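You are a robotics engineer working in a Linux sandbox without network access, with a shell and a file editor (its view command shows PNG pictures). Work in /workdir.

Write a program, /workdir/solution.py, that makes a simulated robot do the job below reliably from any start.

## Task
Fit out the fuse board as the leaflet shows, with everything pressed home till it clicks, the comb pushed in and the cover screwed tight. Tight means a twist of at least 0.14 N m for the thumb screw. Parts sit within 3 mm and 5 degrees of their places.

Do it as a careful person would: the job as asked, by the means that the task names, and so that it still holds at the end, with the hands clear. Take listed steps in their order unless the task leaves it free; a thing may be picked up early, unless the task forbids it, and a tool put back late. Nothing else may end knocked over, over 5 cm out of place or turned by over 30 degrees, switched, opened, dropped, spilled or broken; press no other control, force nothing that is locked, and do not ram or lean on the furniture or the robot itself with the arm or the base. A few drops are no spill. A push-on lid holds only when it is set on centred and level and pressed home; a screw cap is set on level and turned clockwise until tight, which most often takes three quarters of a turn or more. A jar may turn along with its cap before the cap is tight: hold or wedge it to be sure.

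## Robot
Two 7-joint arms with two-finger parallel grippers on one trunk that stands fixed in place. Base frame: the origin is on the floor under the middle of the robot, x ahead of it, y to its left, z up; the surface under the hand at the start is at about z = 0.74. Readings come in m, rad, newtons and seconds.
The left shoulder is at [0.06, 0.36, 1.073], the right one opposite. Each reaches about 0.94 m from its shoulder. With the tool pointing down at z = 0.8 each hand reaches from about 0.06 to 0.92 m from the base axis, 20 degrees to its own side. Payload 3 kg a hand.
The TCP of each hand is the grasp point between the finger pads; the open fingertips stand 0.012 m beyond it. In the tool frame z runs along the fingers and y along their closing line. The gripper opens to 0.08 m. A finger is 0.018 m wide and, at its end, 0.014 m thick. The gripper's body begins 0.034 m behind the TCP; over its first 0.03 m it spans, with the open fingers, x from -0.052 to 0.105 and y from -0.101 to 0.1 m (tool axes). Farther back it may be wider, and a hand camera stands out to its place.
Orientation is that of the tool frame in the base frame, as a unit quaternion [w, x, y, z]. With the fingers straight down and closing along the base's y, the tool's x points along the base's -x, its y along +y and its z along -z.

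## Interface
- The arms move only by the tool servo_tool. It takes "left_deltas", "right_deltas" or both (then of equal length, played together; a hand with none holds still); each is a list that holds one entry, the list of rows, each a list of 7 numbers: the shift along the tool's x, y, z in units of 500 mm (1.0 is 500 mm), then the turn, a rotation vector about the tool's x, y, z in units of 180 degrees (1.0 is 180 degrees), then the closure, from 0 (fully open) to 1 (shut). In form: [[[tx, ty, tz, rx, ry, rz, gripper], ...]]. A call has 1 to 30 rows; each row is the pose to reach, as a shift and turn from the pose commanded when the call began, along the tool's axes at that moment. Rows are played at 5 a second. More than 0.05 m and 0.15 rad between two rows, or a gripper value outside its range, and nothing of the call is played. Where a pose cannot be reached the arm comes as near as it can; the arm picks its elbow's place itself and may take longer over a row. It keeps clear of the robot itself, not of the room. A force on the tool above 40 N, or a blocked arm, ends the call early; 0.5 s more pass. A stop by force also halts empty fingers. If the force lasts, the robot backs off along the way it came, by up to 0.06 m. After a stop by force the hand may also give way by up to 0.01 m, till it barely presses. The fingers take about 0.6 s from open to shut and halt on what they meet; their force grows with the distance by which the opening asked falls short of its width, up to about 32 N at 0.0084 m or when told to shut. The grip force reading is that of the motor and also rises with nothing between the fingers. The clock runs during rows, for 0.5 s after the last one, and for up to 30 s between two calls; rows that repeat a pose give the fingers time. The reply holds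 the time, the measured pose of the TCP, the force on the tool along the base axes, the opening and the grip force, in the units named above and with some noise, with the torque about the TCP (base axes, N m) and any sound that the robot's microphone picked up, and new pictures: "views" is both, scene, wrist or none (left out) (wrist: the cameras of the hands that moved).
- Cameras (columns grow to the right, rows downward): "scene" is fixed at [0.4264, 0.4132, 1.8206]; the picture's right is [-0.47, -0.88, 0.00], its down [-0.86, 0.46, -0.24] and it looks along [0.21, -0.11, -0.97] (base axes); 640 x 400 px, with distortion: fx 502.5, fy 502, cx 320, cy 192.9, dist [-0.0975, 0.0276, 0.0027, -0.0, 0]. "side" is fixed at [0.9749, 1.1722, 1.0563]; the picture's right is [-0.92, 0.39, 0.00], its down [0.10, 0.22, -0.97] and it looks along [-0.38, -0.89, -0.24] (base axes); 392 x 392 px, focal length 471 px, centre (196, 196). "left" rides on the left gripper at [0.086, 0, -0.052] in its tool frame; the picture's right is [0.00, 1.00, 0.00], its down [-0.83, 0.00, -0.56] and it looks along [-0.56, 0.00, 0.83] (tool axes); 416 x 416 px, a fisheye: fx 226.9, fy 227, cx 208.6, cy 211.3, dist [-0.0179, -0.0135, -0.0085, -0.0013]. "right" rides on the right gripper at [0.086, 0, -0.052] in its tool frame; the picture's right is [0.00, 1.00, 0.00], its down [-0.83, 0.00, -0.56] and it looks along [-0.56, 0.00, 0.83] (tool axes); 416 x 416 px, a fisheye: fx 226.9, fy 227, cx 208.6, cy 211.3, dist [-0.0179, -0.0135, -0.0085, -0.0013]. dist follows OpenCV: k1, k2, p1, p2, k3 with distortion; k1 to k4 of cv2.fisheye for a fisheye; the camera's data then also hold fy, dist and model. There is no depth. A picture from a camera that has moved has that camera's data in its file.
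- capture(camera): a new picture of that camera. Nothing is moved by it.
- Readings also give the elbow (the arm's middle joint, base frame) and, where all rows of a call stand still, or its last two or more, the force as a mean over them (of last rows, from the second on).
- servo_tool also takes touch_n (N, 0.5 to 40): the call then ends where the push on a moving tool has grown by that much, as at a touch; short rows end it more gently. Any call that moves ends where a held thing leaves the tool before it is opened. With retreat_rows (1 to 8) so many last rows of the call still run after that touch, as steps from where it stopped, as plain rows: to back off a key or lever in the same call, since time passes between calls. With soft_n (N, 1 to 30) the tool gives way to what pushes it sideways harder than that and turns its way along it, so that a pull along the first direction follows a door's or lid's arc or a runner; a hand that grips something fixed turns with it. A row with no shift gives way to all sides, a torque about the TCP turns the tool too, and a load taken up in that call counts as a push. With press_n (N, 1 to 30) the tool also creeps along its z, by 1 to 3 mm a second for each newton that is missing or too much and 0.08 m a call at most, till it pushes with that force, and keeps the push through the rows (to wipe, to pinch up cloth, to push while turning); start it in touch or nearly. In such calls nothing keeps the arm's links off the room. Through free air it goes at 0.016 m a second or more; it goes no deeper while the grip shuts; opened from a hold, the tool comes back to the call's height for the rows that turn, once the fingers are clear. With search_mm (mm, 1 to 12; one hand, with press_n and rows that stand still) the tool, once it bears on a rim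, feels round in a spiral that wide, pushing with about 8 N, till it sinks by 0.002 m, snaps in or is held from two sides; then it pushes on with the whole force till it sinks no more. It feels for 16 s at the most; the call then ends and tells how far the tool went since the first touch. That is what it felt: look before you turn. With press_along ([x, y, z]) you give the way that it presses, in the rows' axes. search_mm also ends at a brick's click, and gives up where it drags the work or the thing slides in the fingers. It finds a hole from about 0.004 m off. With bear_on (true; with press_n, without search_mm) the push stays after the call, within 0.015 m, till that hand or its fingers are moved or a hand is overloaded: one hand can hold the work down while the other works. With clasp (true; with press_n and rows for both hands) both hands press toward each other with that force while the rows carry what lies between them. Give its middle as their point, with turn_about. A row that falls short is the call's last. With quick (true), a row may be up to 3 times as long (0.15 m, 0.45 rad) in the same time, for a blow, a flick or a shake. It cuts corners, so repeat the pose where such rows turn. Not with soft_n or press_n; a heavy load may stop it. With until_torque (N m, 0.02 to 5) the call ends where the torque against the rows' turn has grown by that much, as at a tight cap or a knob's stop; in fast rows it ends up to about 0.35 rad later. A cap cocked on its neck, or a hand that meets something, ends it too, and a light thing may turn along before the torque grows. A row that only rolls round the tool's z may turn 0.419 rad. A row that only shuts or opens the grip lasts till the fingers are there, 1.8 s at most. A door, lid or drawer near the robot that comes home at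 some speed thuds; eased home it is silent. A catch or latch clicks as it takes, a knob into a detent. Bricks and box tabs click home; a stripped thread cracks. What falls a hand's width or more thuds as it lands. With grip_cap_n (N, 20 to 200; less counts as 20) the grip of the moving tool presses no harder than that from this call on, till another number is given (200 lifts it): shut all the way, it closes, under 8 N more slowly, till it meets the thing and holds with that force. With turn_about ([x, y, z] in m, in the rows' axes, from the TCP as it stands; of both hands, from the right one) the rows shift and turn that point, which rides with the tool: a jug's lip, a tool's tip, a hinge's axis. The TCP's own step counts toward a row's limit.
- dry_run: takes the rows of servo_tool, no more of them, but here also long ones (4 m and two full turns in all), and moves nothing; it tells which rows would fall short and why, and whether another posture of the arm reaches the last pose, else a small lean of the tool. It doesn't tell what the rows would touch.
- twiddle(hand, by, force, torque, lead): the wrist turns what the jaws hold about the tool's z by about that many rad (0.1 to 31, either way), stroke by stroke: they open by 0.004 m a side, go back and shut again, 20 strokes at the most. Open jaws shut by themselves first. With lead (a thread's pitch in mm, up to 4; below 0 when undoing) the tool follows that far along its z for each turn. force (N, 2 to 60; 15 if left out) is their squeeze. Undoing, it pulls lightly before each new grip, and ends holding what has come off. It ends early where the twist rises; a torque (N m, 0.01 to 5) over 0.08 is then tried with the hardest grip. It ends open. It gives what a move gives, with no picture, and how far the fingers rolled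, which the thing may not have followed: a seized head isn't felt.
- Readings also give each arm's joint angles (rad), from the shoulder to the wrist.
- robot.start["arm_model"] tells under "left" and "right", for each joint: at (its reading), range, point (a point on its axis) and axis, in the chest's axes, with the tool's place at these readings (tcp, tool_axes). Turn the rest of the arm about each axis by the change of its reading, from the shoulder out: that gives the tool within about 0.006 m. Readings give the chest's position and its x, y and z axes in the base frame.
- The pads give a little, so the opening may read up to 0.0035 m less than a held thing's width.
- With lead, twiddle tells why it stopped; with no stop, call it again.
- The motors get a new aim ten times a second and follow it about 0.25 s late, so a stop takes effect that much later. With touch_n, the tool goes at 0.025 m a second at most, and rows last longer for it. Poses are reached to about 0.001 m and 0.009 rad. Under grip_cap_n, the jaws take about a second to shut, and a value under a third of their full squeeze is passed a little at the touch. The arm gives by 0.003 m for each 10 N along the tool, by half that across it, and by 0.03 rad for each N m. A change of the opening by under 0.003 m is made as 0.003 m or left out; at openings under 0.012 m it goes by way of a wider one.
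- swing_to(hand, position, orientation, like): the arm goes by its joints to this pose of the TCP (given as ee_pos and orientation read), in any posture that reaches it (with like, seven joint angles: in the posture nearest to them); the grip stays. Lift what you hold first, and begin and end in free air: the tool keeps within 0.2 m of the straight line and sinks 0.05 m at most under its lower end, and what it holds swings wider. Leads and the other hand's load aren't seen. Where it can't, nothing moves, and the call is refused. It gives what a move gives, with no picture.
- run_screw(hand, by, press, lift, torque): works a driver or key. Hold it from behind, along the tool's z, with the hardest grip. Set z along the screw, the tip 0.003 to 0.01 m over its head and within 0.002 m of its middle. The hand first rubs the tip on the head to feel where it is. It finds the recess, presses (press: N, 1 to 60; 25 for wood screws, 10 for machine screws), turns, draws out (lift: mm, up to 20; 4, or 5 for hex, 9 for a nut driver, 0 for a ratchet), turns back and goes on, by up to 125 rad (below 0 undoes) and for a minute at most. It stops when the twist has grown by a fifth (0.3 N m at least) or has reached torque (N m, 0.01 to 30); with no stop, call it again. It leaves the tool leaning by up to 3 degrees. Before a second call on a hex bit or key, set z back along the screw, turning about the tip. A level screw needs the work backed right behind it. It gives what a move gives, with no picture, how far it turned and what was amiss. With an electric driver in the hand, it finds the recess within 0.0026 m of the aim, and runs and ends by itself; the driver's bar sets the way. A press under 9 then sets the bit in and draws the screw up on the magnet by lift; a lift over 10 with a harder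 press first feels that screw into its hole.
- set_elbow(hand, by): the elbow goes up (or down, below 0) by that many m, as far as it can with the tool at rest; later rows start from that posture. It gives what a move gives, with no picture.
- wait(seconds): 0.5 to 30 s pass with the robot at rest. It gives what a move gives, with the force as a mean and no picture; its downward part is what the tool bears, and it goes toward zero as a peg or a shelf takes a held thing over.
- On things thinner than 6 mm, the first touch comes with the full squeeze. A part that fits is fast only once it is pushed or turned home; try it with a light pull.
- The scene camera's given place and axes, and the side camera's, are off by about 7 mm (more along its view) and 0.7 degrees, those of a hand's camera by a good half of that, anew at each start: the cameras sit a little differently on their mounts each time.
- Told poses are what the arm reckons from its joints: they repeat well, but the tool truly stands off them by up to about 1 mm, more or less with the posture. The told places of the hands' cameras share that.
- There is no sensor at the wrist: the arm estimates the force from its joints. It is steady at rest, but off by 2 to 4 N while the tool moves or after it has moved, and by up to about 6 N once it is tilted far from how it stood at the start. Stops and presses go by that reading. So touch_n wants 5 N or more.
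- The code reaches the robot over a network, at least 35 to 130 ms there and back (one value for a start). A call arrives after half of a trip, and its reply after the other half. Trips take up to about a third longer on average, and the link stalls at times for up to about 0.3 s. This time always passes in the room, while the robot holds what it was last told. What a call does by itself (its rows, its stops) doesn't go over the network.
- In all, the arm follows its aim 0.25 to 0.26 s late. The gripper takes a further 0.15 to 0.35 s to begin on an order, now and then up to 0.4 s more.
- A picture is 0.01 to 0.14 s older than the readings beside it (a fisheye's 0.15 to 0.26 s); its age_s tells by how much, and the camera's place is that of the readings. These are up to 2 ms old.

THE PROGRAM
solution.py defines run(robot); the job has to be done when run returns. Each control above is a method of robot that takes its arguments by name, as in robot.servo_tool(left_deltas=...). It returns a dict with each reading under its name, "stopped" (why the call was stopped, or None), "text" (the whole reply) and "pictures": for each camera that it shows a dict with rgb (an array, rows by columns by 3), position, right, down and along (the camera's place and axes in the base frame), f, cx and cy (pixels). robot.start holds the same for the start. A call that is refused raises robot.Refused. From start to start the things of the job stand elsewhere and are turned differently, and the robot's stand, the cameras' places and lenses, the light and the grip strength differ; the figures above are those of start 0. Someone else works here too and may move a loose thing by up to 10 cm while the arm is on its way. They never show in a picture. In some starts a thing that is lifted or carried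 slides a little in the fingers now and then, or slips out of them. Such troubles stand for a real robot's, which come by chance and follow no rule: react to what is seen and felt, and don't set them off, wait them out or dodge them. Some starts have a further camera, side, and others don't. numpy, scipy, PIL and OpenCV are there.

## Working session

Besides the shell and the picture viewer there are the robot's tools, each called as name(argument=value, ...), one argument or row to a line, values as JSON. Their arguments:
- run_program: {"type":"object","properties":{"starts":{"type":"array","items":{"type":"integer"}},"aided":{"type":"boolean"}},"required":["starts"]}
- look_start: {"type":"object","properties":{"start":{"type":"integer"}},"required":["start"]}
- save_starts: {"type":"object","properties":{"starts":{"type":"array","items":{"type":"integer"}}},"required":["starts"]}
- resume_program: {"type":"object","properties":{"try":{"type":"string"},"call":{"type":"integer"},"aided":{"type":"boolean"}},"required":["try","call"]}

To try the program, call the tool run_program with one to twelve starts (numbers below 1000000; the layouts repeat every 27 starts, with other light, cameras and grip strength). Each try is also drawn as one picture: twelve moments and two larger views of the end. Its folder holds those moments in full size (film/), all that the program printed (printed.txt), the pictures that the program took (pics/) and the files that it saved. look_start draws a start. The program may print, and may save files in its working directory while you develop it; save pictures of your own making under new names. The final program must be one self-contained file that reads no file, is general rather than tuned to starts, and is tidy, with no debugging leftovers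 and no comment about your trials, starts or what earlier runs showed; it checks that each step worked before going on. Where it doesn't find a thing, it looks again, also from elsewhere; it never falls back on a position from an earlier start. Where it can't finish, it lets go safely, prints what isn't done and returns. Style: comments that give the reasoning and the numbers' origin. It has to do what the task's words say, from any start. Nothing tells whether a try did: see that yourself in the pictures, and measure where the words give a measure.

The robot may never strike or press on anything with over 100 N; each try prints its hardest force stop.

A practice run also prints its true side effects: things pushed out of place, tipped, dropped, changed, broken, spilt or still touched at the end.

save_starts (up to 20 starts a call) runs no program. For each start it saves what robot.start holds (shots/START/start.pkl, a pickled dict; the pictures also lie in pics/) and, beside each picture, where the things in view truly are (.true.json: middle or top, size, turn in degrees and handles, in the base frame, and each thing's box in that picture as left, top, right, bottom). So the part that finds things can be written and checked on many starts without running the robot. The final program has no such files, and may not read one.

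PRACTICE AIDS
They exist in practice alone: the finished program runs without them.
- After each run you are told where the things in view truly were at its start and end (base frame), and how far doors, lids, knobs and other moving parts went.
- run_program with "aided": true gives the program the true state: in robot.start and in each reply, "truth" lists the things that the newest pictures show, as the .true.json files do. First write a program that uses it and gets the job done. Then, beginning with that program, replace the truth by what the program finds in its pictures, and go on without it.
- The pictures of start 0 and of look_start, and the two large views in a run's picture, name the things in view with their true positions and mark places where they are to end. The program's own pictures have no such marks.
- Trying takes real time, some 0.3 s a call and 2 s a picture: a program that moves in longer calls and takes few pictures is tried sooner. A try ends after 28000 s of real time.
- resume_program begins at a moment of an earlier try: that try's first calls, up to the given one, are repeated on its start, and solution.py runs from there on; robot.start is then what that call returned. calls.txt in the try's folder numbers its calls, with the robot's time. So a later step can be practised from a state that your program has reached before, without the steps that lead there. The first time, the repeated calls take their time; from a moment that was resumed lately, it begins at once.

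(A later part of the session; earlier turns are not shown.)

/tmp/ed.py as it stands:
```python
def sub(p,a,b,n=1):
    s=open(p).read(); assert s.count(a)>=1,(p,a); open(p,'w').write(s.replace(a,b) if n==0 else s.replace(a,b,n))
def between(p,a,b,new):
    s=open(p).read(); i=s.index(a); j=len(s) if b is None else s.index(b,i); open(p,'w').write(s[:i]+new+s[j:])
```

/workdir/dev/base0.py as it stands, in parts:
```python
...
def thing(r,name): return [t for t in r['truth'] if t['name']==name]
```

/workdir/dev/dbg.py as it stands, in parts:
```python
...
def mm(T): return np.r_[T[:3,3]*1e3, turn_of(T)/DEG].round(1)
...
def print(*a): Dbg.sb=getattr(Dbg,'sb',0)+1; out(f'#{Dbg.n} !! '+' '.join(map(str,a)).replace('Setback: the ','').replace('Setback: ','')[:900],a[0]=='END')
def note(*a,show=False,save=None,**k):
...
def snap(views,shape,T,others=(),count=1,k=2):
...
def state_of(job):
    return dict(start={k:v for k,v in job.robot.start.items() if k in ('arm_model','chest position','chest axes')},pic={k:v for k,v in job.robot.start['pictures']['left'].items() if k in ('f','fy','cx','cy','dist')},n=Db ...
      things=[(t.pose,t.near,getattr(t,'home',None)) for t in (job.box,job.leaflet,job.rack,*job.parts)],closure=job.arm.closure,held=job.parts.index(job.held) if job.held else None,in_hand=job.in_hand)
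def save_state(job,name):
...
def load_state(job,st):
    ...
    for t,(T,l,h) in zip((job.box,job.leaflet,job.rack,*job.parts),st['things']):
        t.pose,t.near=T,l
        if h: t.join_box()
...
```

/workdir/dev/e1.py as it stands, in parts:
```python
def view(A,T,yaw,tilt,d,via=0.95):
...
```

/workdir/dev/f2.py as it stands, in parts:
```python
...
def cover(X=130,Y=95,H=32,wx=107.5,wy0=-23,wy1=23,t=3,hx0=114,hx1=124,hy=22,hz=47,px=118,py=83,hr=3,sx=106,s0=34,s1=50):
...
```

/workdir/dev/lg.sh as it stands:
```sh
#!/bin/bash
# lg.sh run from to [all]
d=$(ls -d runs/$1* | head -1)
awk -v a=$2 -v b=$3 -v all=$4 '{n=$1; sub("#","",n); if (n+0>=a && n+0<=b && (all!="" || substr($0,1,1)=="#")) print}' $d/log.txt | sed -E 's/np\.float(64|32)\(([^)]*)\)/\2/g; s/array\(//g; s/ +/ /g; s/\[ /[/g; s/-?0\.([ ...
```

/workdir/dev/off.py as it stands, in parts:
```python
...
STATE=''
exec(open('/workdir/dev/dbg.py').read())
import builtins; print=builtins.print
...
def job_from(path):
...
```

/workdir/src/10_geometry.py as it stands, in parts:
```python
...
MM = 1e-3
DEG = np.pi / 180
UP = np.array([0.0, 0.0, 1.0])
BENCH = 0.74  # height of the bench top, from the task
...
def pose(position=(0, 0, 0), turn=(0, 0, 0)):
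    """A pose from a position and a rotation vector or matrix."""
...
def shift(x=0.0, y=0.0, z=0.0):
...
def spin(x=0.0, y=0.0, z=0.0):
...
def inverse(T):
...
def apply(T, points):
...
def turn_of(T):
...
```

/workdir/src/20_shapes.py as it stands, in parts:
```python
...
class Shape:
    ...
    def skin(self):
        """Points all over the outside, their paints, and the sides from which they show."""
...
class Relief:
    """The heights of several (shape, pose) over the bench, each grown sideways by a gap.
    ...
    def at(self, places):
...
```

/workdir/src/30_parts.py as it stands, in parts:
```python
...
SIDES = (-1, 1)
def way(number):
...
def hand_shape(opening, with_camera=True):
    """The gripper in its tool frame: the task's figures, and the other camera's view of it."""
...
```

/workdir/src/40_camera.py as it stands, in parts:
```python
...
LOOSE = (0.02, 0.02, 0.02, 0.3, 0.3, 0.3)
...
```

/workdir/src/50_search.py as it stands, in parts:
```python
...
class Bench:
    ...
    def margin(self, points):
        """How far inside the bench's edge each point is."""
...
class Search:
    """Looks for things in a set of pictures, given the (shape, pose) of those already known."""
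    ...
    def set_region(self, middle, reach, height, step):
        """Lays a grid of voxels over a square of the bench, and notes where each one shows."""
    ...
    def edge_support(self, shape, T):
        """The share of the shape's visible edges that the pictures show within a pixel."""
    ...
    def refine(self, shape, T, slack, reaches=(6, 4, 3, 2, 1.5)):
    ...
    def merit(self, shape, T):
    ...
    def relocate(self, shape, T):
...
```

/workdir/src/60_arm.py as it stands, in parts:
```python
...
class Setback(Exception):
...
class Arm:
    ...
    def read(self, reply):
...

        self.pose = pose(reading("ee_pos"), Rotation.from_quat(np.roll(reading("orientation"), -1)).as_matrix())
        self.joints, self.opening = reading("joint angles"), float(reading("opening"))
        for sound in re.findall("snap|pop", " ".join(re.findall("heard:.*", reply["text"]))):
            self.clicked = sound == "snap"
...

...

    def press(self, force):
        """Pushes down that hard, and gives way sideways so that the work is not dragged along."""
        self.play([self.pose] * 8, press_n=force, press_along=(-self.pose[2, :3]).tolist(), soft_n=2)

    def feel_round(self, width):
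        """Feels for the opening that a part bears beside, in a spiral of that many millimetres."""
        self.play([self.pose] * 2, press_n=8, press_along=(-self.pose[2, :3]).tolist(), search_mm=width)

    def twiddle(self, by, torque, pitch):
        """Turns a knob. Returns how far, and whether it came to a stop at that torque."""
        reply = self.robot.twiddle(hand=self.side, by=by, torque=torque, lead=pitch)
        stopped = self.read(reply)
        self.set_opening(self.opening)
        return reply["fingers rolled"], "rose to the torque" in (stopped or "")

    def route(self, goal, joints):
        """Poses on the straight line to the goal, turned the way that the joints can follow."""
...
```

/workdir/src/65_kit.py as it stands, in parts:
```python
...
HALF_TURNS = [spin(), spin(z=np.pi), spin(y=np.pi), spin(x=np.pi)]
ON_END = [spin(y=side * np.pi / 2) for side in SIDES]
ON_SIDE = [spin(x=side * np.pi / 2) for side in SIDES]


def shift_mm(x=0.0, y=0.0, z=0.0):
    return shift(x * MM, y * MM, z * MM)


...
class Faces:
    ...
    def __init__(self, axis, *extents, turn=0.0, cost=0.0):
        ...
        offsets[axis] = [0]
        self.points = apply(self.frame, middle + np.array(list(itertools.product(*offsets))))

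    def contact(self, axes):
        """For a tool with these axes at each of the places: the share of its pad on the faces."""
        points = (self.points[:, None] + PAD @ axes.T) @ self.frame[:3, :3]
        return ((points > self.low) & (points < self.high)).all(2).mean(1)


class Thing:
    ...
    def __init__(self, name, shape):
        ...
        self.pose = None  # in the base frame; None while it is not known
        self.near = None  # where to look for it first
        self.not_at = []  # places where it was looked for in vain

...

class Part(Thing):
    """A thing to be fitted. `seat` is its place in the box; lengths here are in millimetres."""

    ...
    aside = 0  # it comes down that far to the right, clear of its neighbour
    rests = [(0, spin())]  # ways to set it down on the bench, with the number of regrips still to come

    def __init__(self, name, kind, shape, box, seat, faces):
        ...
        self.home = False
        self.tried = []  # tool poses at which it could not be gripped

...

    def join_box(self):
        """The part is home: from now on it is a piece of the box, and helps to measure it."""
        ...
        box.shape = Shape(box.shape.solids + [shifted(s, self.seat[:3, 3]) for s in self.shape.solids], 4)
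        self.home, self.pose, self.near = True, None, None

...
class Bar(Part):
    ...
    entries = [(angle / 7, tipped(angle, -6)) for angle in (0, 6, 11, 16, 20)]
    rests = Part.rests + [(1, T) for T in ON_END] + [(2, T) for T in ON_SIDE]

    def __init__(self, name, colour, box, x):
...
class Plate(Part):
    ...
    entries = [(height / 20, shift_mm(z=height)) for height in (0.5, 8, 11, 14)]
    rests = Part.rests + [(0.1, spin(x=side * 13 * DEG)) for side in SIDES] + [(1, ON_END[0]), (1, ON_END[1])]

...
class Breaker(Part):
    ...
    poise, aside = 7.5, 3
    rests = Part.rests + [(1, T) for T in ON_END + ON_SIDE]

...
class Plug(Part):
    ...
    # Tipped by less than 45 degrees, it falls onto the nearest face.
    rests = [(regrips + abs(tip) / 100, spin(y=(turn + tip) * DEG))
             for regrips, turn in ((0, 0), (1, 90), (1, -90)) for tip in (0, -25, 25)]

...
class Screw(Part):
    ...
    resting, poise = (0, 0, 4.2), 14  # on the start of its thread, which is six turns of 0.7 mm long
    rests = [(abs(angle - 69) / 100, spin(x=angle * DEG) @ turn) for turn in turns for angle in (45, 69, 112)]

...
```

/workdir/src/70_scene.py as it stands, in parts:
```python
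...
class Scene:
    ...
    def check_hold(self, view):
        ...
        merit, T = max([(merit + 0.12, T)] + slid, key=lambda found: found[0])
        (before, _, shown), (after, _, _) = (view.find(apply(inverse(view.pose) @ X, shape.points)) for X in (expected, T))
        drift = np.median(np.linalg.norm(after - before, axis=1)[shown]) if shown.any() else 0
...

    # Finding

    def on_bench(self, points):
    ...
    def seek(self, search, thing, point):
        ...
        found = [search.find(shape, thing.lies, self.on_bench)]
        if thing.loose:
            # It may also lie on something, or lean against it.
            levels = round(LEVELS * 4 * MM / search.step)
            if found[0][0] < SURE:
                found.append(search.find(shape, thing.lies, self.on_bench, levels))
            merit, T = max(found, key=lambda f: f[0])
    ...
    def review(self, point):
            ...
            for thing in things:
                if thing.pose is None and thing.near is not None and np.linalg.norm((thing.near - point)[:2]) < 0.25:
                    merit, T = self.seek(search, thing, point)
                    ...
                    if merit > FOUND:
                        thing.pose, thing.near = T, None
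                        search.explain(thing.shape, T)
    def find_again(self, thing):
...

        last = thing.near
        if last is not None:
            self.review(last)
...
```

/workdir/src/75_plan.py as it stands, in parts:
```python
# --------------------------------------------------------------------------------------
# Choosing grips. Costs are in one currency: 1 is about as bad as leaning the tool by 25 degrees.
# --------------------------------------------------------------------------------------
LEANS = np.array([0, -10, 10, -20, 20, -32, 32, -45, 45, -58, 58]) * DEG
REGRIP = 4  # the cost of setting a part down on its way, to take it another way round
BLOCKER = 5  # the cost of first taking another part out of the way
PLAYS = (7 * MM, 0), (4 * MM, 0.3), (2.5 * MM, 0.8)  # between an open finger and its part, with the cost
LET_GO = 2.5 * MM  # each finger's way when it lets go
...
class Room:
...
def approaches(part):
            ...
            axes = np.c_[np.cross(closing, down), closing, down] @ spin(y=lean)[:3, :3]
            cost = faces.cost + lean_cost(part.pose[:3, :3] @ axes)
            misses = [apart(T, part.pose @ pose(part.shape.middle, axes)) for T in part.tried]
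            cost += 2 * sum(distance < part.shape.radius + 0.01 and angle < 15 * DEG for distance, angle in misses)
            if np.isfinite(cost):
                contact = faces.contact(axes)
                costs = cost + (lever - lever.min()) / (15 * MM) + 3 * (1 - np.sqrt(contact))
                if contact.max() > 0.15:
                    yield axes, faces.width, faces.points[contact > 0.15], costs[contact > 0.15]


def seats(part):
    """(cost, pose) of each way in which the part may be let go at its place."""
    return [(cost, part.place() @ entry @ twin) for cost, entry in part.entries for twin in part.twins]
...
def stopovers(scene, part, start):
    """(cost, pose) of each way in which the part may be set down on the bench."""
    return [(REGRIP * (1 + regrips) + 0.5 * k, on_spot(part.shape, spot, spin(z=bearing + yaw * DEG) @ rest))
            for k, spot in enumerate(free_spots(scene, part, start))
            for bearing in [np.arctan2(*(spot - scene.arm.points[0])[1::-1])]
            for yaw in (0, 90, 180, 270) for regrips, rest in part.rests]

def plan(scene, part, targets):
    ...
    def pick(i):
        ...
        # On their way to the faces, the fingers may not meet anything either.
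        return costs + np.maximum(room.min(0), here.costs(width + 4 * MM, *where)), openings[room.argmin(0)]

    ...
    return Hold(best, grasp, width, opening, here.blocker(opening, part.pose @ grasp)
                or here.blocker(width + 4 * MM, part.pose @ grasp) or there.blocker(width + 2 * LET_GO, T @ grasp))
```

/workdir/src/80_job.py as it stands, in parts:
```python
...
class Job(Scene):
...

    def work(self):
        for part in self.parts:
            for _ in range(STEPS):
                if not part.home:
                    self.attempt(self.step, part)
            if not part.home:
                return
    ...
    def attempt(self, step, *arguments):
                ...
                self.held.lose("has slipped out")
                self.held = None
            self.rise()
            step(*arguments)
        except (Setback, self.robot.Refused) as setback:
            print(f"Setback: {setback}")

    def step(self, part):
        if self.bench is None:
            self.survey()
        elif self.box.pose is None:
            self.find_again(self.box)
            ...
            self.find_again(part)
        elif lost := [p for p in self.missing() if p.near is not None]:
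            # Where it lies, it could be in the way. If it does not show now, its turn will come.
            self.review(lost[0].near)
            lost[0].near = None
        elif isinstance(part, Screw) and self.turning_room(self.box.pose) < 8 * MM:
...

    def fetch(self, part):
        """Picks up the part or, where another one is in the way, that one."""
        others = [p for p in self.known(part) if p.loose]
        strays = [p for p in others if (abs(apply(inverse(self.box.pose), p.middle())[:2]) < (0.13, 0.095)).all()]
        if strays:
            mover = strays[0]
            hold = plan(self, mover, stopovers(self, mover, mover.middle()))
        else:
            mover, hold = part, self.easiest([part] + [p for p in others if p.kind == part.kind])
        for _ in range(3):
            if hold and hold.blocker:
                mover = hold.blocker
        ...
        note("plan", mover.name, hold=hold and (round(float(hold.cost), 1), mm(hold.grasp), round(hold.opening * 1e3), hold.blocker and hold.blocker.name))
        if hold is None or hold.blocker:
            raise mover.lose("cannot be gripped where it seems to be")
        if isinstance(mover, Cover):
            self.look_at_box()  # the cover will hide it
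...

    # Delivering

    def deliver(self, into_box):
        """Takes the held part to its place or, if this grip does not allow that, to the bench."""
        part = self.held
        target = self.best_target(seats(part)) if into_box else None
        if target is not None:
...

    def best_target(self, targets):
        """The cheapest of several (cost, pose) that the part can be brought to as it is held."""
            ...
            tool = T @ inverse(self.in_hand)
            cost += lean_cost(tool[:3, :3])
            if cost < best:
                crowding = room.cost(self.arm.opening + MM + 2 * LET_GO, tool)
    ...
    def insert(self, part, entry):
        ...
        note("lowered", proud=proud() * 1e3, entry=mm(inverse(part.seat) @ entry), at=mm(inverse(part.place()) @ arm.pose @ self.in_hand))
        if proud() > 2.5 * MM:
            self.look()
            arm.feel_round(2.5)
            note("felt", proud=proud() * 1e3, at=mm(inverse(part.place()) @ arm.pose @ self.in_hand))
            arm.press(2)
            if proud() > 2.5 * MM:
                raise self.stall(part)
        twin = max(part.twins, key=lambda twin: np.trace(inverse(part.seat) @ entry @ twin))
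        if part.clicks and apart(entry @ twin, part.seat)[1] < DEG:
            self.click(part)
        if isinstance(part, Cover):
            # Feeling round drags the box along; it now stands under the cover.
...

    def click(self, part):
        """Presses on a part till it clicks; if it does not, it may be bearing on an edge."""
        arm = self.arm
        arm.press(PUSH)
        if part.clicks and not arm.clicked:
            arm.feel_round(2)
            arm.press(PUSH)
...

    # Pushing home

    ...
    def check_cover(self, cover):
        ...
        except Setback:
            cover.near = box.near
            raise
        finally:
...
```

```bash
cd /workdir && W=190 dev/lg.sh 023_start19 357 449 all | grep -v -E "measure|hold blank|captu" | sed -E 's/servo l //; s/the left tool went since the first touch/went/'
```

```text
 357 t650 p[764.7 548.3 855.5] f[-0.8 2.3 0.9] o44.3 
 358 t653 p[617.5 199.8 855.5] f[-1.9 1.6 0.6] o44.3 
 360 t655 touch_n=8 p[618.9 200.7 827.8] f[0.4 1.7 -1.2] o44.3 
 362 t657 touch_n=8 p[621.2 201.1 827.8] f[-1.6 0.5 0 ] o44.3 
 363 t658 touch_n=6 p[621.2 201.2 824.9] f[-0.6 1.1 1. ] o44.3 ['row 1 : TOUCH;']
#363 lowered proud=3.78 entry=[0 0 1. 0 0 180] at=[0.5 0.4 3.8 0.1 0.2 -179.8]
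 365 t665 press_n=8 search_mm=2.5 p[619.8 195.2 819.9] f[-2.1 1. 7.6] o44.3 ['went: [-0.0016, -0.0059, -0.0052]', 'row 2 : it sank and bears again
#365 felt proud=-1.21 at=[5.5 3.9 -1.2 -0.2 0.1 -179.8]
 366 t668 press_n=2 p[620.1 195.1 819.9] f[-1.3 2.7 1.8] o44.3 
 367 t670 press_n=30 p[621.2 194.3 819.6] f[-5.1 2.8 25.5] o44.3 
 368 t687 press_n=8 search_mm=2 p[622.3 195.2 819.6] f[-1. 1.4 7.7] o44.3 ['went: [0.0009, 0.0004, 0.0003]']
 369 t689 press_n=30 p[622.1 196. 819.3] f[-3.4 2.8 26.4] o44.3 
#369 pressed clicked=False
 370 t691 press_n=2 p[621.2 195.3 821.8] f[1.6 -0.5 6.2] o44.3 
 371 t693 p[621.1 195.2 822.2] f[1.3 0.8 0.8] o50.2 
 372 t694 p[619.7 195.6 848.1] f[-0.4 0.7 -0.8] o50.2 
 373 t699 p[619.3 197.7 847.7] f[-1.4 3.8 -1.4] o10.3 
 374 t702 p[617.5 198.7 847. ] f[-1.2 1. 0.3] o10.3 
#375 confirm blanking plug 11 offset=[3.8 0.3 1. 0 0 1.7]
#375 !! blanking plug 11 is not in its place
 376 t704 p[651.9 218.2 900.3] f[-0.5 0.7 -0.1] o10.3 
 378 t708 p[596.2 226.9 899.9] f[0.5 1.3 1.4] o10.3 
 380 t712 p[584.2 174.5 899.8] f[0.3 0.5 -0.3] o10.3 
#381 review box m1.37
#381 seek blanking plug 11 found=[(0.61, [624.8, 175.5, 765.8, -53.9, 89.1, -89.1]), (1.15, [618.1, 192.8, 798.9, -0.1, -0.1, 42.6]), (1.15, [618.1, 192.9, 798.9, 0.1, -0.1, 42.4])]
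#381 plan blanking plug 11 hold=(1.4, [-3.5, 0 , 20.5, 180 , 0 , -0.2]), 58, None)
 382 t721 p[607.3 186.1 862. ] f[-0.1 -1.1 -1.7] o58.3 
 383 t723 p[615.1 189.8 847.6] f[-2. 2.4 0.9] o58.3 
 385 t725 touch_n=8 p[615.6 192.2 843.9] f[-0.7 2.2 1.6] o58.3 
 387 t727 touch_n=8 p[615.3 190.5 819.2] f[-0.7 -0.9 0.9] o58.3 
 388 t729 p[615.6 190.5 820.6] f[-1.9 0.2 2. ] o44.3 
#388 gripped opening=44.3 width=44.5 off=[0.5 -0.7 1.2 0.2 0 -0.1]
 389 t730 p[615.4 190.3 854.4] f[0.4 -1.7 -0.1] o44.3 
 390 t732 p[617.9 193.2 856. ] f[-0.8 1.3 -0.8] o44.3 
 392 t734 touch_n=8 p[617.8 193.1 827.6] f[-1. -0.1 -0.3] o44.3 
 394 t736 touch_n=8 p[620 195.2 827.7] f[-0.2 1.2 -0.2] o44.3 
 395 t737 touch_n=6 p[619.8 195. 821.6] f[1.1 0.3 -0.5] o44.3 ['row 2 : TOUCH;']
#395 lowered proud=0.49 entry=[0 0 1. 0 0 180] at=[0.2 0.1 0.5 0.2 0 -179.7]
 396 t739 press_n=30 p[620.4 194.7 820.1] f[-1.1 1. 24.4] o44.3 ['heard: snap']
#396 pressed clicked=True
 397 t742 press_n=2 p[618.5 195.7 819.9] f[2.3 -0.6 5. ] o44.3 
 398 t743 p[617.5 196. 819.1] f[0.4 0.2 1.1] o50.2 
 399 t744 p[617.2 196. 847. ] f[-0.1 1.4 -1.7] o50.2 
#399 HOME blanking plug 11 
#399 STATE 15 real=731.25
#399 plan blanking plug 12 hold=(1.4, [3. , 0 , 20.5, 0 , -180 , 0 ]), 58, None)
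 400 t749 p[651.3 314.6 849. ] f[-1.6 2.2 -1.7] o58.3 
 401 t754 p[683.5 433.3 847.2] f[0.1 -0.6 -0.6] o58.3 
 402 t756 p[697.5 480.2 846.2] f[-1.2 -0.3 0.1] o58.3 
 404 t760 touch_n=8 p[697.3 481. 785.6] f[-0.7 1.9 1. ] o58.3 
 406 t762 touch_n=8 p[697.8 480.5 760.4] f[-1.3 1.8 -0.7] o58.3 
 407 t763 p[697.5 480.6 760.4] f[-0.5 1.4 0.5] o48.1 
#407 gripped opening=48.1 width=44.5 off=[0 0.2 -0.1 0 -0.2 0 ]
 408 t764 p[697.5 480.6 760.4] f[-0.2 2. -0.5] o58.1 
#408 !! blanking plug 12 did not come between the fingers
 409 t766 p[697.6 480.8 847.3] f[1.3 1.5 0.7] o58.1 
 410 t771 p[712. 502.2 883.8] f[-1.3 1.5 -2.2] o58.1 
 411 t774 p[717.1 510.7 900.6] f[-0.8 -0.6 0.2] o58.1 
 413 t777 p[659.9 496.1 899.1] f[-0.5 0.5 -2.3] o58.1 
 415 t781 p[676.4 442.3 900.4] f[-1. -1. -1.5] o58.1 
#416 review thumb screw 1 m0.62
#416 review thumb screw 2 m0.71
#416 review thumb screw 3 m0.81
#416 review thumb screw 4 m0.92
#416 seek blanking plug 12 found=[(1.58, [697.0, 476.2, 740.0, 0.0, 0.0, -124.4]), (1.53, [697.1, 476.5, 739.8, 0.8, 1.9, -124.3])]
#416 plan blanking plug 12 hold=(1.4, [-3. , 0 , 20.5, 0 , 180 , 0 ]), 58, None)
 417 t788 p[691.9 467.2 865.2] f[-0.4 -1.5 -1.5] o58.1 
 418 t790 p[698.5 478.2 846.6] f[-0.7 0 -1.3] o58.1 
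 420 t794 touch_n=8 p[698.2 479. 785.7] f[0.1 -0.6 1.2] o58.1 
 422 t796 touch_n=8 p[698.7 478.7 760.1] f[0.4 1. -0.2] o58.1 
 423 t798 p[698.7 478.6 760.3] f[-1.1 1. -0.1] o51.0 
#423 gripped opening=51.0 width=44.5 off=[-0.1 -0.1 -0.2 -0.1 0.1 0.1]
 424 t799 p[698.7 478.6 760.3] f[-1.5 0.9 -0.1] o58.9 
#424 !! blanking plug 12 did not come between the fingers
 425 t801 p[698.5 478.2 846.7] f[-0.6 0.5 -0.1] o58.9 
 426 t802 p[715.3 511.6 900.5] f[-0.7 0.5 -0.6] o58.9 
 428 t806 p[667.9 504. 899.8] f[-1.2 1.1 -1.1] o58.9 
 430 t811 p[676.3 441. 899.9] f[-1.4 1.3 -1. ] o58.9 
#431 review thumb screw 1 m0.75
#431 review thumb screw 2 m0.81
#431 review thumb screw 3 m0.95
#431 review thumb screw 4 m0.96
#431 seek blanking plug 12 found=[(1.61, [697.1, 476.5, 740.0, 0.0, -0.0, 54.9]), (1.55, [697.2, 476.8, 740.4, 1.0, -1.2, 54.9])]
#431 plan blanking plug 12 hold=(3.4, [3. , 0 , 20.5, 0 , -180 , 0 ]), 58, None)
 432 t813 p[699.2 479.3 846.4] f[-0.5 0.2 -0.3] o58.9 
 434 t817 touch_n=8 p[697.8 478.6 785.4] f[1.4 0.7 0.6] o58.9 
 436 t819 touch_n=8 p[698.5 478.9 760.9] f[0.5 1.1 -0.7] o58.9 
 437 t821 p[698.5 478.8 761. ] f[0.4 1.1 -0.7] o44.3 
#437 gripped opening=44.3 width=44.5 off=[-0.3 0 0.5 -0.2 0 0.1]
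 438 t823 p[698.4 479. 856. ] f[-0.3 -0.3 -0.2] o44.3 
 439 t828 p[629.5 258.9 855.4] f[-0.8 3.3 -0.1] o44.3 
 440 t830 p[604.4 181.6 855.1] f[-1.1 2.2 -1.9] o44.3 
 442 t832 touch_n=8 p[603.9 182.2 828.7] f[-1.6 0.5 -1.6] o44.3 
 444 t834 touch_n=8 p[606.1 184.3 827.7] f[-1.4 0.8 -0.3] o44.3 
 445 t835 touch_n=6 p[606.3 184.1 821. ] f[-0.7 0 2.1] o44.3 ['row 2 : TOUCH;']
#445 lowered proud=-0.13 entry=[0 0 1. 0 0 0] at=[-0.1 0.5 0 -0.1 0.4 0.3]
 446 t837 press_n=30 p[606.3 183.8 819.9] f[-4.1 2. 25.7] o44.3 ['heard: snap']
#446 pressed clicked=True
 447 t839 press_n=2 p[605. 184.3 819.8] f[1.1 0.1 4.6] o44.3 
 448 t841 p[605. 184.3 819.5] f[-0.9 1.1 1.6] o50.2 
 449 t842 p[604.6 184.6 846.1] f[-2.9 1.3 -1.9] o50.2 
#449 HOME blanking plug 12 
#449 STATE 16 real=803.62
#449 plan thumb screw 1 hold=(1.1, [-1. , 1.7, 32.1, 90 , 155.9, 0 ]), 34, None)
```

```bash
cd /workdir && export OMP_NUM_THREADS=1 OPENBLAS_NUM_THREADS=1; python - <<'E'
exec(open('/tmp/ed.py').read())
# ---- arm
p='src/60_arm.py'
sub(p,'''        self.joints, self.opening = reading("joint angles"), float(reading("opening"))
''','''        self.joints, self.opening, self.force = reading("joint angles"), float(reading("opening")), reading("force")
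''')
between(p,'    def press(self, force):','    def twiddle(','''    def press(self, force):
        """Pushes down that hard, and gives way sideways so that the work is not dragged along."""
        self.play([self.pose] * 8, press_n=force, press_along=(-self.pose[2, :3]).tolist(), soft_n=2)
        self.ease()

    def feel_round(self, width):
        """Feels for the opening that a part bears beside, in a spiral of that many millimetres."""
        self.play([self.pose] * 2, press_n=8, press_along=(-self.pose[2, :3]).tolist(), search_mm=width)
        self.ease()

    def ease(self):
        """Takes back a push to 4 N. The arm gives 0.3 mm a newton along the tool, and half that across."""
        give = 0.15 * MM * (1 + self.pose[2, 2] ** 2)
        self.play([shift(z=give * max(self.force[2] - 4, 0)) @ self.pose] * 2)

''')
# ---- kit
p='src/65_kit.py'
sub(p,'''ON_END = [spin(y=side * np.pi / 2) for side in SIDES]
ON_SIDE = [spin(x=side * np.pi / 2) for side in SIDES]
''','''ON_END = [spin(y=side * np.pi / 2) for side in SIDES]
ON_SIDE = [spin(x=side * np.pi / 2) for side in SIDES]
# Costs are in one currency: 1 is about as bad as leaning the tool by 25 degrees.
REGRIP = 4  # for setting a part down on its way, to take it another way round
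BLOCKER = 5  # for first taking another part out of the way
QUARTER = 12  # for each quarter turn that a part still lacks: more than any grip that makes one
''')
sub(p,'''        self.points = apply(self.frame, middle + np.array(list(itertools.product(*offsets))))
''','''        self.points = apply(self.frame, middle + np.array(list(itertools.product(*offsets))))

    def clearance(self, axes, shape):
        """For each place: how far the fingers stay from what stands out beyond the faces, like a flange."""
        beyond = abs((shape.points - self.points[0]) @ self.closing) - self.width / 2
        points = (shape.points[(beyond > 0.7 * MM) & (beyond < 30 * MM)] - self.points[:, None]) @ axes
        return np.maximum(abs(points[..., 0]) - 9 * MM, points[..., 2] - 12 * MM).min(1, initial=1)
''')
between(p,'        self.near = None  # where to look for it first','class Part(Thing):','''        self.guess = None  # while it is lost: the pose at which to look for it first
        self.not_at = []  # places where it was looked for in vain

    def middle(self):
        return apply(self.guess if self.pose is None else self.pose, self.shape.middle)

    def lose(self, why):
        """Forgets the pose, and gives the Setback to raise."""
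        self.guess, self.pose, self.not_at = self.pose, None, []
        return Setback(f"the {self.name} {why}")


''')
sub(p,"    rests = [(0, spin())]  # ways to set it down on the bench, with the number of regrips still to come","    rests = [(0, spin())]  # cost and turn of each way to set it down on the bench")
sub(p,"        self.tried = []  # tool poses at which it could not be gripped","        self.tried = []  # tool poses at which it could not be gripped or put down")
sub(p,"self.home, self.pose, self.near = True, None, None","self.home, self.pose, self.guess = True, None, None")
sub(p,"rests = Part.rests + [(1, T) for T in ON_END] + [(2, T) for T in ON_SIDE]","rests = Part.rests + [(QUARTER, T) for T in ON_END] + [(2 * QUARTER, T) for T in ON_SIDE]")
sub(p,"rests = Part.rests + [(0.1, spin(x=side * 13 * DEG)) for side in SIDES] + [(1, ON_END[0]), (1, ON_END[1])]","rests = Part.rests + [(0.4, spin(x=side * 13 * DEG)) for side in SIDES] + [(QUARTER, T) for T in ON_END]")
sub(p,"rests = Part.rests + [(1, T) for T in ON_END + ON_SIDE]","rests = Part.rests + [(QUARTER, T) for T in ON_END + ON_SIDE]")
sub(p,"rests = Part.rests + [(1, T) for T in ON_END]\n","rests = Part.rests + [(QUARTER, T) for T in ON_END]\n")
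sub(p,'''    rests = [(regrips + abs(tip) / 100, spin(y=(turn + tip) * DEG))
             for regrips, turn in ((0, 0), (1, 90), (1, -90)) for tip in (0, -25, 25)]''','''    rests = [(QUARTER * abs(turn) / 90 + abs(tip) / 25, spin(y=(turn + tip) * DEG))
             for turn in (0, 90, -90) for tip in (0, -25, 25)]''')
sub(p,"rests = [(abs(angle - 69) / 100, spin","rests = [(abs(angle - 69) / 25, spin")
sub(p,'''    def join_box(self):''','''    def failures(self, tool):
        """How often things went wrong with the tool at about this pose."""
        return sum(distance < self.shape.radius + 0.01 and angle < 15 * DEG
                   for distance, angle in (apart(T, tool) for T in self.tried))

    def join_box(self):''')
# ---- plan
p='src/75_plan.py'
sub(p,"# Choosing grips. Costs are in one currency: 1 is about as bad as leaning the tool by 25 degrees.","# Choosing grips.")
sub(p,'''REGRIP = 4  # the cost of setting a part down on its way, to take it another way round
BLOCKER = 5  # the cost of first taking another part out of the way
''','')
between(p,'''            cost = faces.cost + lean_cost(part.pose[:3, :3] @ axes)''','def seats(part):','''            cost = faces.cost + lean_cost(part.pose[:3, :3] @ axes)
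            if np.isfinite(cost):
                cost += 2 * part.failures(part.pose @ pose(part.shape.middle, axes))
                contact, clearance = faces.contact(axes), faces.clearance(axes, part.shape)
                costs = (cost + (lever - lever.min()) / (15 * MM) + 3 * (1 - np.sqrt(contact))
                         + np.maximum(0, 3 * MM - clearance) / (2 * MM))
                usable = (contact > 0.15) & (clearance > 0.8 * MM)
                if usable.any():
                    yield axes, faces.width, faces.points[usable], costs[usable]


''')
sub(p,'''    return [(REGRIP * (1 + regrips) + 0.5 * k, on_spot''','''    return [(REGRIP + cost + 0.5 * k, on_spot''')
sub(p,"for regrips, rest in part.rests]","for cost, rest in part.rests]")
sub(p,"np.maximum(room.min(0), here.costs(width + 4 * MM, *where))","np.maximum(room.min(0), there.costs(width + 4 * MM, *where))")
sub(p,"or here.blocker(width + 4 * MM, part.pose @ grasp) or","or there.blocker(width + 4 * MM, part.pose @ grasp) or")
# ---- scene
p='src/70_scene.py'
between(p,'''        (before, _, shown), (after, _, _) = (view.find''','''    # Finding
''','''        distance, angle = apart(*(X @ shift(*shape.middle) for X in (expected, T)))
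        (before, _, shown), (after, _, _) = (view.find(apply(inverse(view.pose) @ X, shape.points)) for X in (expected, T))
        drift = np.median(np.linalg.norm(after - before, axis=1)[shown]) if shown.any() else 0
        note("hold", self.held.name, merit=merit, edges=search.edge_support(shape, T), drift=drift, moved=mm(inverse(tool) @ T @ inverse(self.in_hand)))
        snap([view], shape, T, search.known)
        # One picture tells a small part's pose only to 3 pixels, or to 3 mm and 4 degrees: under
        # that, the pose from before the grip is the better one.
        has_slid = drift > 3 and (distance > 3 * MM or angle > 4 * DEG)
        if has_slid or isinstance(self.held, Cover):
            self.in_hand = inverse(tool) @ T
        if has_slid:
            raise Setback(f"the {self.held.name} has slid in the fingers")

''')
sub(p,'''        if thing.loose:
            # It may also lie on something, or lean against it.
''','''        if thing.loose:
            # It may also lie on something, or lean against it, and it may be about where it was.
            T = search.refine(shape, search.relocate(shape, thing.guess)[1], LOOSE)
            found.append((search.merit(shape, T), T))
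''')
sub(p,"            if found[0][0] < SURE:\n","            if max(f[0] for f in found) < SURE:\n")
sub(p,"if thing.pose is None and thing.near is not None and np.linalg.norm((thing.near - point)[:2]) < 0.25:","if thing.pose is None and thing.guess is not None and np.linalg.norm((thing.middle() - point)[:2]) < 0.25:")
sub(p,"thing.pose, thing.near = T, None","thing.pose, thing.guess = T, None")
between(p,"        last = thing.near\n",None,'''        last = thing.guess
        if last is not None:
            self.review(thing.middle())
        if thing.pose is None:
            search = Search(self.overview(self.chance.uniform(-1.5, 1.5)), self.solids())
            search.set_region(self.bench.points.mean(0), 0.55, 0.1, max(4 * MM, thing.shape.radius / 20))
            levels = 3 if isinstance(thing, Screw) else 1  # it may stand in the rack
            thing.guess = search.find(thing.shape, thing.lies, untried, levels)[1]
            thing.not_at.append(thing.middle())
            self.review(thing.middle())
        if thing.pose is None:
            thing.guess = last
            raise Setback(f"the {thing.name} was not found")
''')
# ---- job
p='src/80_job.py'
sub(p,'''    def work(self):
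        for part in self.parts:
''','''    def work(self):
        for _ in range(2):
            if self.bench is None:
                self.attempt(self.survey)
        for part in self.parts if self.bench else []:
''')
sub(p,'''                self.held = None
            self.rise()
''','''                self.held = None
            if self.held and self.arm.clicked:
                self.let_go(self.arm.pose @ self.in_hand)
            self.rise()
''')
sub(p,'''        if self.bench is None:
            self.survey()
        elif self.box.pose is None:''','''        if self.box.pose is None:''')
sub(p,'''if p.near is not None]:''','''if p.guess is not None]:''')
sub(p,'''            self.review(lost[0].near)
            lost[0].near = None''','''            self.review(lost[0].middle())
            lost[0].guess = None''')
sub(p,"            cover.near = box.near\n","            cover.guess = box.guess @ cover.seat\n")
between(p,'''        others = [p for p in self.known(part) if p.loose]''','''        for _ in range(3):
            if hold and hold.blocker:''','''        others = [p for p in self.known(part) if p.loose]
        strays = [p for p in others if self.is_in_box(p)]
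        if strays:
            mover = strays[0]
            hold = plan(self, mover, stopovers(self, mover, mover.middle()))
        else:
            alike = [p for p in others if p.kind == part.kind and not self.is_in_box(part)]
            mover, hold = part, self.easiest([part] + alike)
''')
sub(p,'''    def fetch(self, part):''','''    def is_in_box(self, part):
        return (abs(apply(inverse(self.box.pose), part.middle())[:2]) < self.box.shape.high[:2]).all()

    def fetch(self, part):''')
between(p,'''        part = self.held
        target = self.best_target(seats(part))''','''    def best_target''','''        part, start = self.held, self.arm.pose[:3, 3]
        seat = self.best_target(seats(part)) if into_box else None
        target = self.best_target(stopovers(self, part, start)) if seat is None else seat
        if target is None:
            # As a last resort it is set down just as it hangs under the upright hand.
            spot = free_spots(self, part, start)[0]
            target = on_spot(part.shape, spot, self.viewpoint(spot, 0, self.chance.uniform(-2, 2)) @ self.in_hand)
        try:
            if seat is None:
                self.set_down(part, target)
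            else:
                self.insert(part, inverse(self.box.pose) @ seat)
        except NoWay:
            part.tried.append(target @ inverse(self.in_hand))
            self.stalls += 1
            raise

''')
sub(p,'''            cost += lean_cost(tool[:3, :3])
''','''            cost += lean_cost(tool[:3, :3]) + 2 * self.held.failures(tool)
''')
between(p,'''            arm.press(2)
            if proud() > 2.5 * MM:''','''        twin = max(part.twins''','''            if proud() > 2.5 * MM:
                raise self.stall(part)
            if part.aside and not arm.clicked:
                # Feeling round drags the box along, and takes the part along its row.
                self.measure(box, [self.look()])
                self.descend(tool(0, 1.5 * MM))
                self.descend(tool(0, -4 * MM), 6)
''')
sub(p,'''            self.click(part)
        if isinstance(part, Cover):''','''            arm.press(PUSH)
            note("pressed", clicked=arm.clicked)
        if isinstance(part, Cover):''')
between(p,'''    def click(self, part):''','''    # Pushing home''','')
sub(p,'''            self.click(part)
        proud =''','''            arm.press(PUSH)
        proud =''')
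p='dev/dbg.py'
sub(p,"(t.pose,t.near,","(t.pose,t.guess,")
sub(p,"t.pose,t.near=T,l","t.pose,t.guess=T,(l if np.ndim(l)!=1 else shift(*(l-t.shape.middle)))")
E
grep -n "\.near" src/*.py dev/*.py | grep -v nearest | head; python /tmp/q.py | cut -c1-200 | grep -v "^45 lean\|^49 lean"; ls /tmp/found*.pkl | wc -l
```

```text
grey breaker 7 in box [ 72.1   2.8  23.9  30.2 -76.4  49.7] middle [ 49.  -26.1  31.1] 
 [[0.0, -0.79, -0.61], [0.24, 0.59, -0.77], [0.97, -0.14, 0.19]]
(np.float64(20.254557812697325), array([ 12. , -36.2,  24.6, -73. , -63.1,  63.1]), np.float64(0.0493), np.float64(0.0633), None) 0.8190913200378418
64
grey breaker 8 in box [  75.4  -35.1   56.    -3.6 -129.2    9.9] middle [ 46.3 -39.   32.3] 
 [[-0.64, -0.01, -0.77], [0.1, 0.99, -0.1], [0.76, -0.15, -0.63]]
None 0.4379434585571289
16
12
```

```bash
cd /workdir && export OMP_NUM_THREADS=1 OPENBLAS_NUM_THREADS=1; cat >> src/75_plan.py <<'E'


def plan_drag(scene, part):
    """For a part that cannot be gripped: a pose of the shut fingers on its top, and a step toward more room."""
    shape, T, hand = part.shape, part.pose, hand_shape(0)
    others, own = Relief(scene.solids(part), TIGHT), Relief([(shape, T)], 0.25 * MM)
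    ways = np.array([spin(z=k * 22.5 * DEG)[:3, 0] for k in range(16)])
    around = part.middle() + np.concatenate([ways * (shape.radius + gap) for gap in (-0.01, 0.01, 0.03)])

    def cost(step):
        """The mean height of the things around its new place, and what it would have to climb on its way."""
        headroom = others.headroom(shape, T[:3, :3], T[:3, 3] + np.linspace(0, step, 8))
        overhang = max(0, shape.radius - scene.bench.margin(part.middle() + step))
        # A little chance is mixed in, so that a drag that did nothing is not just repeated.
        return (others.at(around + step).mean() + 2 * (min(headroom[0], 0) - headroom.min()) + 2 * overhang
                + scene.chance.uniform(0, 4 * MM))

    top = apply(T, shape.skin[0])
    top = top[top[:, 2] - BENCH > own.at(top) - 2.5 * MM][:80]
    for step in sorted([*(20 * MM * ways), *(40 * MM * ways)], key=cost):
        for lean, yaw in itertools.product(LEANS[:5], range(0, 360, 30)):
            axes = (spin(z=yaw * DEG) @ DOWN @ spin(y=lean))[:3, :3]
            places = top - own.headroom(hand, axes, top)[:, None] * UP
            room = np.min([others.headroom(hand, axes, places + share * step) for share in (0, 0.5, 1)], 0)
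            if room.max() > 3 * MM:
                tool = pose(min(places[room > 3 * MM], key=lambda p: np.linalg.norm((p - part.middle())[:2])), axes)
                if reach_cost(scene, tool) + reach_cost(scene, shift(*step) @ tool) < np.inf:
                    return tool, step
    raise part.lose("is out of the hand's reach where it seems to be")
E
python - <<'E'
exec(open('/tmp/ed.py').read())
p='src/80_job.py'
sub(p,'''        if hold is None or hold.blocker:
            raise mover.lose("cannot be gripped where it seems to be")
''','''        if hold is None or hold.blocker or len(mover.tried) > 2:
            return self.drag(mover)
''')
sub(p,'''    # Delivering
''','''    def drag(self, part):
        """Wipes a part out of its corner with the fingertips."""
        arm = self.arm
        tool, step = plan_drag(self, part)
        note("drag", part.name, tool=mm(tool), step=step * 1e3)
        arm.set_opening(0)
        self.travel(self.above(tool))
        try:
            if self.descend(shift(z=-6 * MM) @ tool, 6) < 12 * MM:
                arm.wipe(step)
                part.pose = shift(*step) @ part.pose
        finally:
            part.lose("has been dragged")
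            part.tried = []

    # Delivering
''')
p='src/60_arm.py'
sub(p,'''    def ease(self):''','''    def wipe(self, step):
        """Makes a slow, level step while bearing on something with 6 N."""
        self.play([shift(*share * step) @ self.pose for share in np.linspace(-0.3, 1, 24).clip(0)],
                  press_n=6, press_along=(-self.pose[2, :3]).tolist())

    def ease(self):''')
E
cat > /tmp/q.py <<'E'
exec(open('dev/off.py').read())
for f,k,v in (('review_0243',8,[651.6, 176.6, 763.9, -61.1, -58.0, -63.1]),('review_0271',9,[622.0, 201.7, 796.0, -133.8, -49.7, -58.3])):
    job,V,st=job_from(f'runs/023_start21/{f}.pkl')
    p=job.parts[k]; p.pose=pose(np.array(v[:3])*MM,np.array(v[3:])*DEG)
    B=inverse(job.box.pose)
    for _ in range(3):
        t0=time.time(); tool,step=plan_drag(job,p); print(mm(B@tool),B[:3,:3]@step*1e3,time.time()-t0)
E
python /tmp/q.py; (python dev/p1.py 0 1 2 3 4 5 > /tmp/o1 & python dev/p1.py 8 11 13 16 17 21 > /tmp/o2; wait; cat /tmp/o1 /tmp/o2) | sed -E 's/ +/ /g; s/BNone //g' | cut -c1-520
```

```text
[ 42.9 -27.1  57.6 166.9 -67.3   0. ] [ 14.4 -13.9   0. ] 0.05469846725463867
[ 42.9 -27.1  57.6 166.9 -67.3   0. ] [-0.4 20.  -0. ] 0.03576183319091797
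[ 42.9 -27.1  57.6 166.9 -67.3   0. ] [ 14.4 -13.9   0. ] 0.03429365158081055
[  51.6  -42.6   72.3 -166.9   67.4   -0. ] [ 37.2 -14.6   0. ] 0.04289960861206055
[  51.6  -42.6   72.3 -166.9   67.4   -0. ] [40.   0.7  0. ] 0.03503608703613281
[  51.6  -42.6   72.3 -166.9   67.4   -0. ] [ 28.8 -27.8   0. ] 0.03421664237976074
start 0: room -1 [neutrar c2.4 [ 0 0 18] l10 tip6 w12 0s] [earthar c6.6 [ 0 0 22] l0 tip0 w12 Byellow breaker 5 1s] [rightte c2.7 [ 0 2 32] l10 tip0 w64 1s] [combmb c4.1 [ 0 -6 22] l0 tip5 w8 0s] [slide [-20. 15.] 0s] [thumb 3 c1.4 [ 0 0 29] l10 tip0 w20 1s] [thumb 4 c2.3 [ 0 0 32] l20 tip0 w20 1s] 
start 1: room -0 [neutrar c1.9 [ 0 0 18] l0 tip6 w12 0s] [earthar c4.7 [-14 0 22] l10 tip6 w12 1s] [combmb c4.1 [ 0 -6 22] l0 tip5 w8 0s] [blank12 c5.3 [ 0 0 15] l10 tipNone w17 2s] [slide [-15. 15.] 0s] [thumb 1 c1.1 [ 1 2 32] l0 tip0 w20 4s] [thumb 2 c1.4 [ 0 0 29] l10 tip0 w20 4s] [thumb 3 c2.3 [ 0 0 32] l20 tip0 w20 3s] [thumb 4 c4.5 [ 0 0 32] l32 tip0 w20 2s] 
start 2: room -1 [neutrar c4.7 [14 0 22] l10 tip6 w12 1s] [earthar c2.4 [ 0 0 18] l20 tip0 w12 0s] [rightte c1.9 [ 0 0 27] l10 tip0 w11 1s] [combmb c4.1 [ 0 -6 22] l0 tip5 w8 0s] [slide [-20. 20.] 0s] [thumb 3 c1.4 [ 0 0 29] l10 tip0 w20 1s] [thumb 4 c2.3 [ 0 0 32] l20 tip0 w20 1s] 
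start 3: room -15 [neutrar c8.7 [ 0 0 18] l0 tip16 w12 Bgrey breaker 7 1s] [earthar c8.4 [ 0 0 22] l0 tip11 w12 Byellow breaker 5 1s] [combmb c6.2 [-37 -6 22] l0 tip5 w8 0s] [slide [-35. 15.] 0s] [thumb 3 c1.7 [ 0 0 29] l10 tip0 w20 2s] [thumb 4 c3.9 [ 0 0 32] l32 tip0 w20 1s] 
start 4: room -2 [neutrar c2.6 [ 0 0 16] l0 tip11 w12 0s] [earthar c2.5 [ 0 0 22] l0 tip6 w12 0s] [combmb c4.7 [ 0 -6 22] l0 tip5 w8 0s] [coverer c1.2 [119 0 48] l10 tip0 w12 0s] [slide [-20. 15.] 0s] [thumb 4 c1.6 [ 0 0 29] l10 tip0 w20 1s] 
start 5: room 19 [earthar c5.4 [ 0 0 22] l32 tip0 w12 1s] [combmb c6.1 [-20 -6 22] l0 tip5 w8 0s] [coverer c1.2 [119 0 48] l10 tip0 w12 0s] [blank12 c4.9 [ 0 0 14] l0 tipNone w17 2s] [thumb 3 c1.4 [ 0 0 29] l10 tip0 w20 2s] [thumb 4 c3.9 [ 0 0 32] l32 tip0 w20 1s] 
start 8: room 2 [neutrar c6.9 [ 0 0 18] l0 tip6 w12 Bgrey breaker 8 1s] [earthar c6.9 [ 0 0 18] l0 tip6 w12 Byellow breaker 5 1s] [rightte c2.4 [ 0 0 27] l10 tip0 w64 0s] [combmb c5.1 [-20 -6 22] l0 tip5 w8 0s] [blank12 c4.9 [ 0 0 14] l0 tipNone w17 2s] [slide [-15. 15.] 0s] [thumb 3 c1.4 [ 1 2 29] l10 tip0 w20 1s] [thumb 4 c2.5 [ 0 0 32] l20 tip0 w20 1s] 
start 11: room 16 [earthar c6.0 [ 0 0 18] l0 tip0 w12 Bgrey breaker 8 1s] [combmb c5.1 [-20 -6 22] l0 tip5 w8 0s] [blank12 c3.7 [ 3 0 20] l20 tip0 w52 1s] [thumb 3 c1.4 [ 0 0 29] l10 tip0 w20 1s] [thumb 4 c2.3 [ 0 0 32] l20 tip0 w20 1s] 
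start 13: room 12 [earthar c6.0 [ 0 0 18] l0 tip0 w12 Bred breaker 9 1s] [combmb c5.1 [-20 -6 22] l0 tip5 w8 0s] [thumb 3 c1.4 [ 0 0 29] l10 tip0 w20 1s] [thumb 4 c2.7 [ 0 0 32] l20 tip0 w20 1s] 
start 16: room 20 [neutrar c2.4 [14 0 18] l10 tip0 w12 0s] [earthar c2.4 [ 0 0 18] l20 tip0 w12 0s] [combmb c5.1 [-20 -6 22] l0 tip5 w8 0s] [blank12 c5.3 [ 0 0 15] l10 tipNone w17 2s] [thumb 4 c2.3 [ 0 0 32] l20 tip0 w20 1s] 
start 17: room -2 [earthar c7.1 [-26 0 22] l20 tip16 w12 1s] [combmb c4.7 [ 0 -6 22] l0 tip5 w8 0s] [coverer c1.2 [119 0 48] l10 tip0 w12 0s] [slide [-25. 25.] 0s] [thumb 3 c1.4 [ 0 0 29] l10 tip0 w20 1s] [thumb 4 c2.3 [ 0 0 32] l20 tip0 w20 1s] 
start 21: room -7 [neutrar c3.7 [ 0 0 18] l0 tip16 w12 0s] [earthar c8.4 [ 0 0 22] l0 tip11 w12 Bred breaker 9 1s] [combmb c4.1 [ 0 -6 22] l0 tip5 w8 1s] [slide [-25. 25.] 0s] [thumb 3 c1.4 [ 0 0 29] l10 tip0 w20 1s] [thumb 4 c2.4 [ 0 0 32] l20 tip0 w20 1s] 
```

```bash
cd /workdir && cat > dev/m6.py <<'E'
GROUPS=[range(0,6),range(6,13),range(13,20)]
def setup(job):
    global STEPS; STEPS=16
    def tighten(screw): note('skip tighten')
    job.tighten=tighten
    seed=int(abs(np.array(job.robot.start['left_ee_pos'])@[1e4,1e5,1e6]))
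    rng=np.random.default_rng(seed); todo=set(GROUPS[GROUP if GROUP is not None else seed%3]); note('GROUP',sorted(todo))
    arm=job.arm; move=arm.move
    def dropping(*poses,**k):
        part=job.held
        if part and job.parts.index(part) in todo and len(poses)>3:
            todo.discard(job.parts.index(part))
            share=0 if rng.uniform()<0.2 else rng.uniform(0.3,1.1)
            way=list(poses[:int(len(poses)*share)]) or [arm.pose]
            if len(way)>4: move(*way[:-4]); way=way[-4:]
            way=[way[0]]*(4-len(way))+way+[way[-1]]
            rows=[[*(D[:3,3]/0.5).tolist(),*(turn_of(D)/np.pi).tolist(),arm.closure if i<2 else max(0,1-(arm.opening+0.02)/0.08)] for i,D in enumerate(inverse(arm.pose)@T for T in way)]
            try: arm.read(job.robot.servo_tool(left_deltas=[rows]))
            except job.robot.Refused as e: note('refused',e); arm.grip(0.08)
            note('DROP',part.name,share=share,box=mm(inverse(job.box.pose)@arm.pose@job.in_hand)[:3])
            arm.grip(0); raise Setback('dropped on purpose')
        return move(*poses,**k)
    arm.move=dropping
GROUP=None
E
python dev/mk.py dev/m6.py
```

```text
(no output)
```

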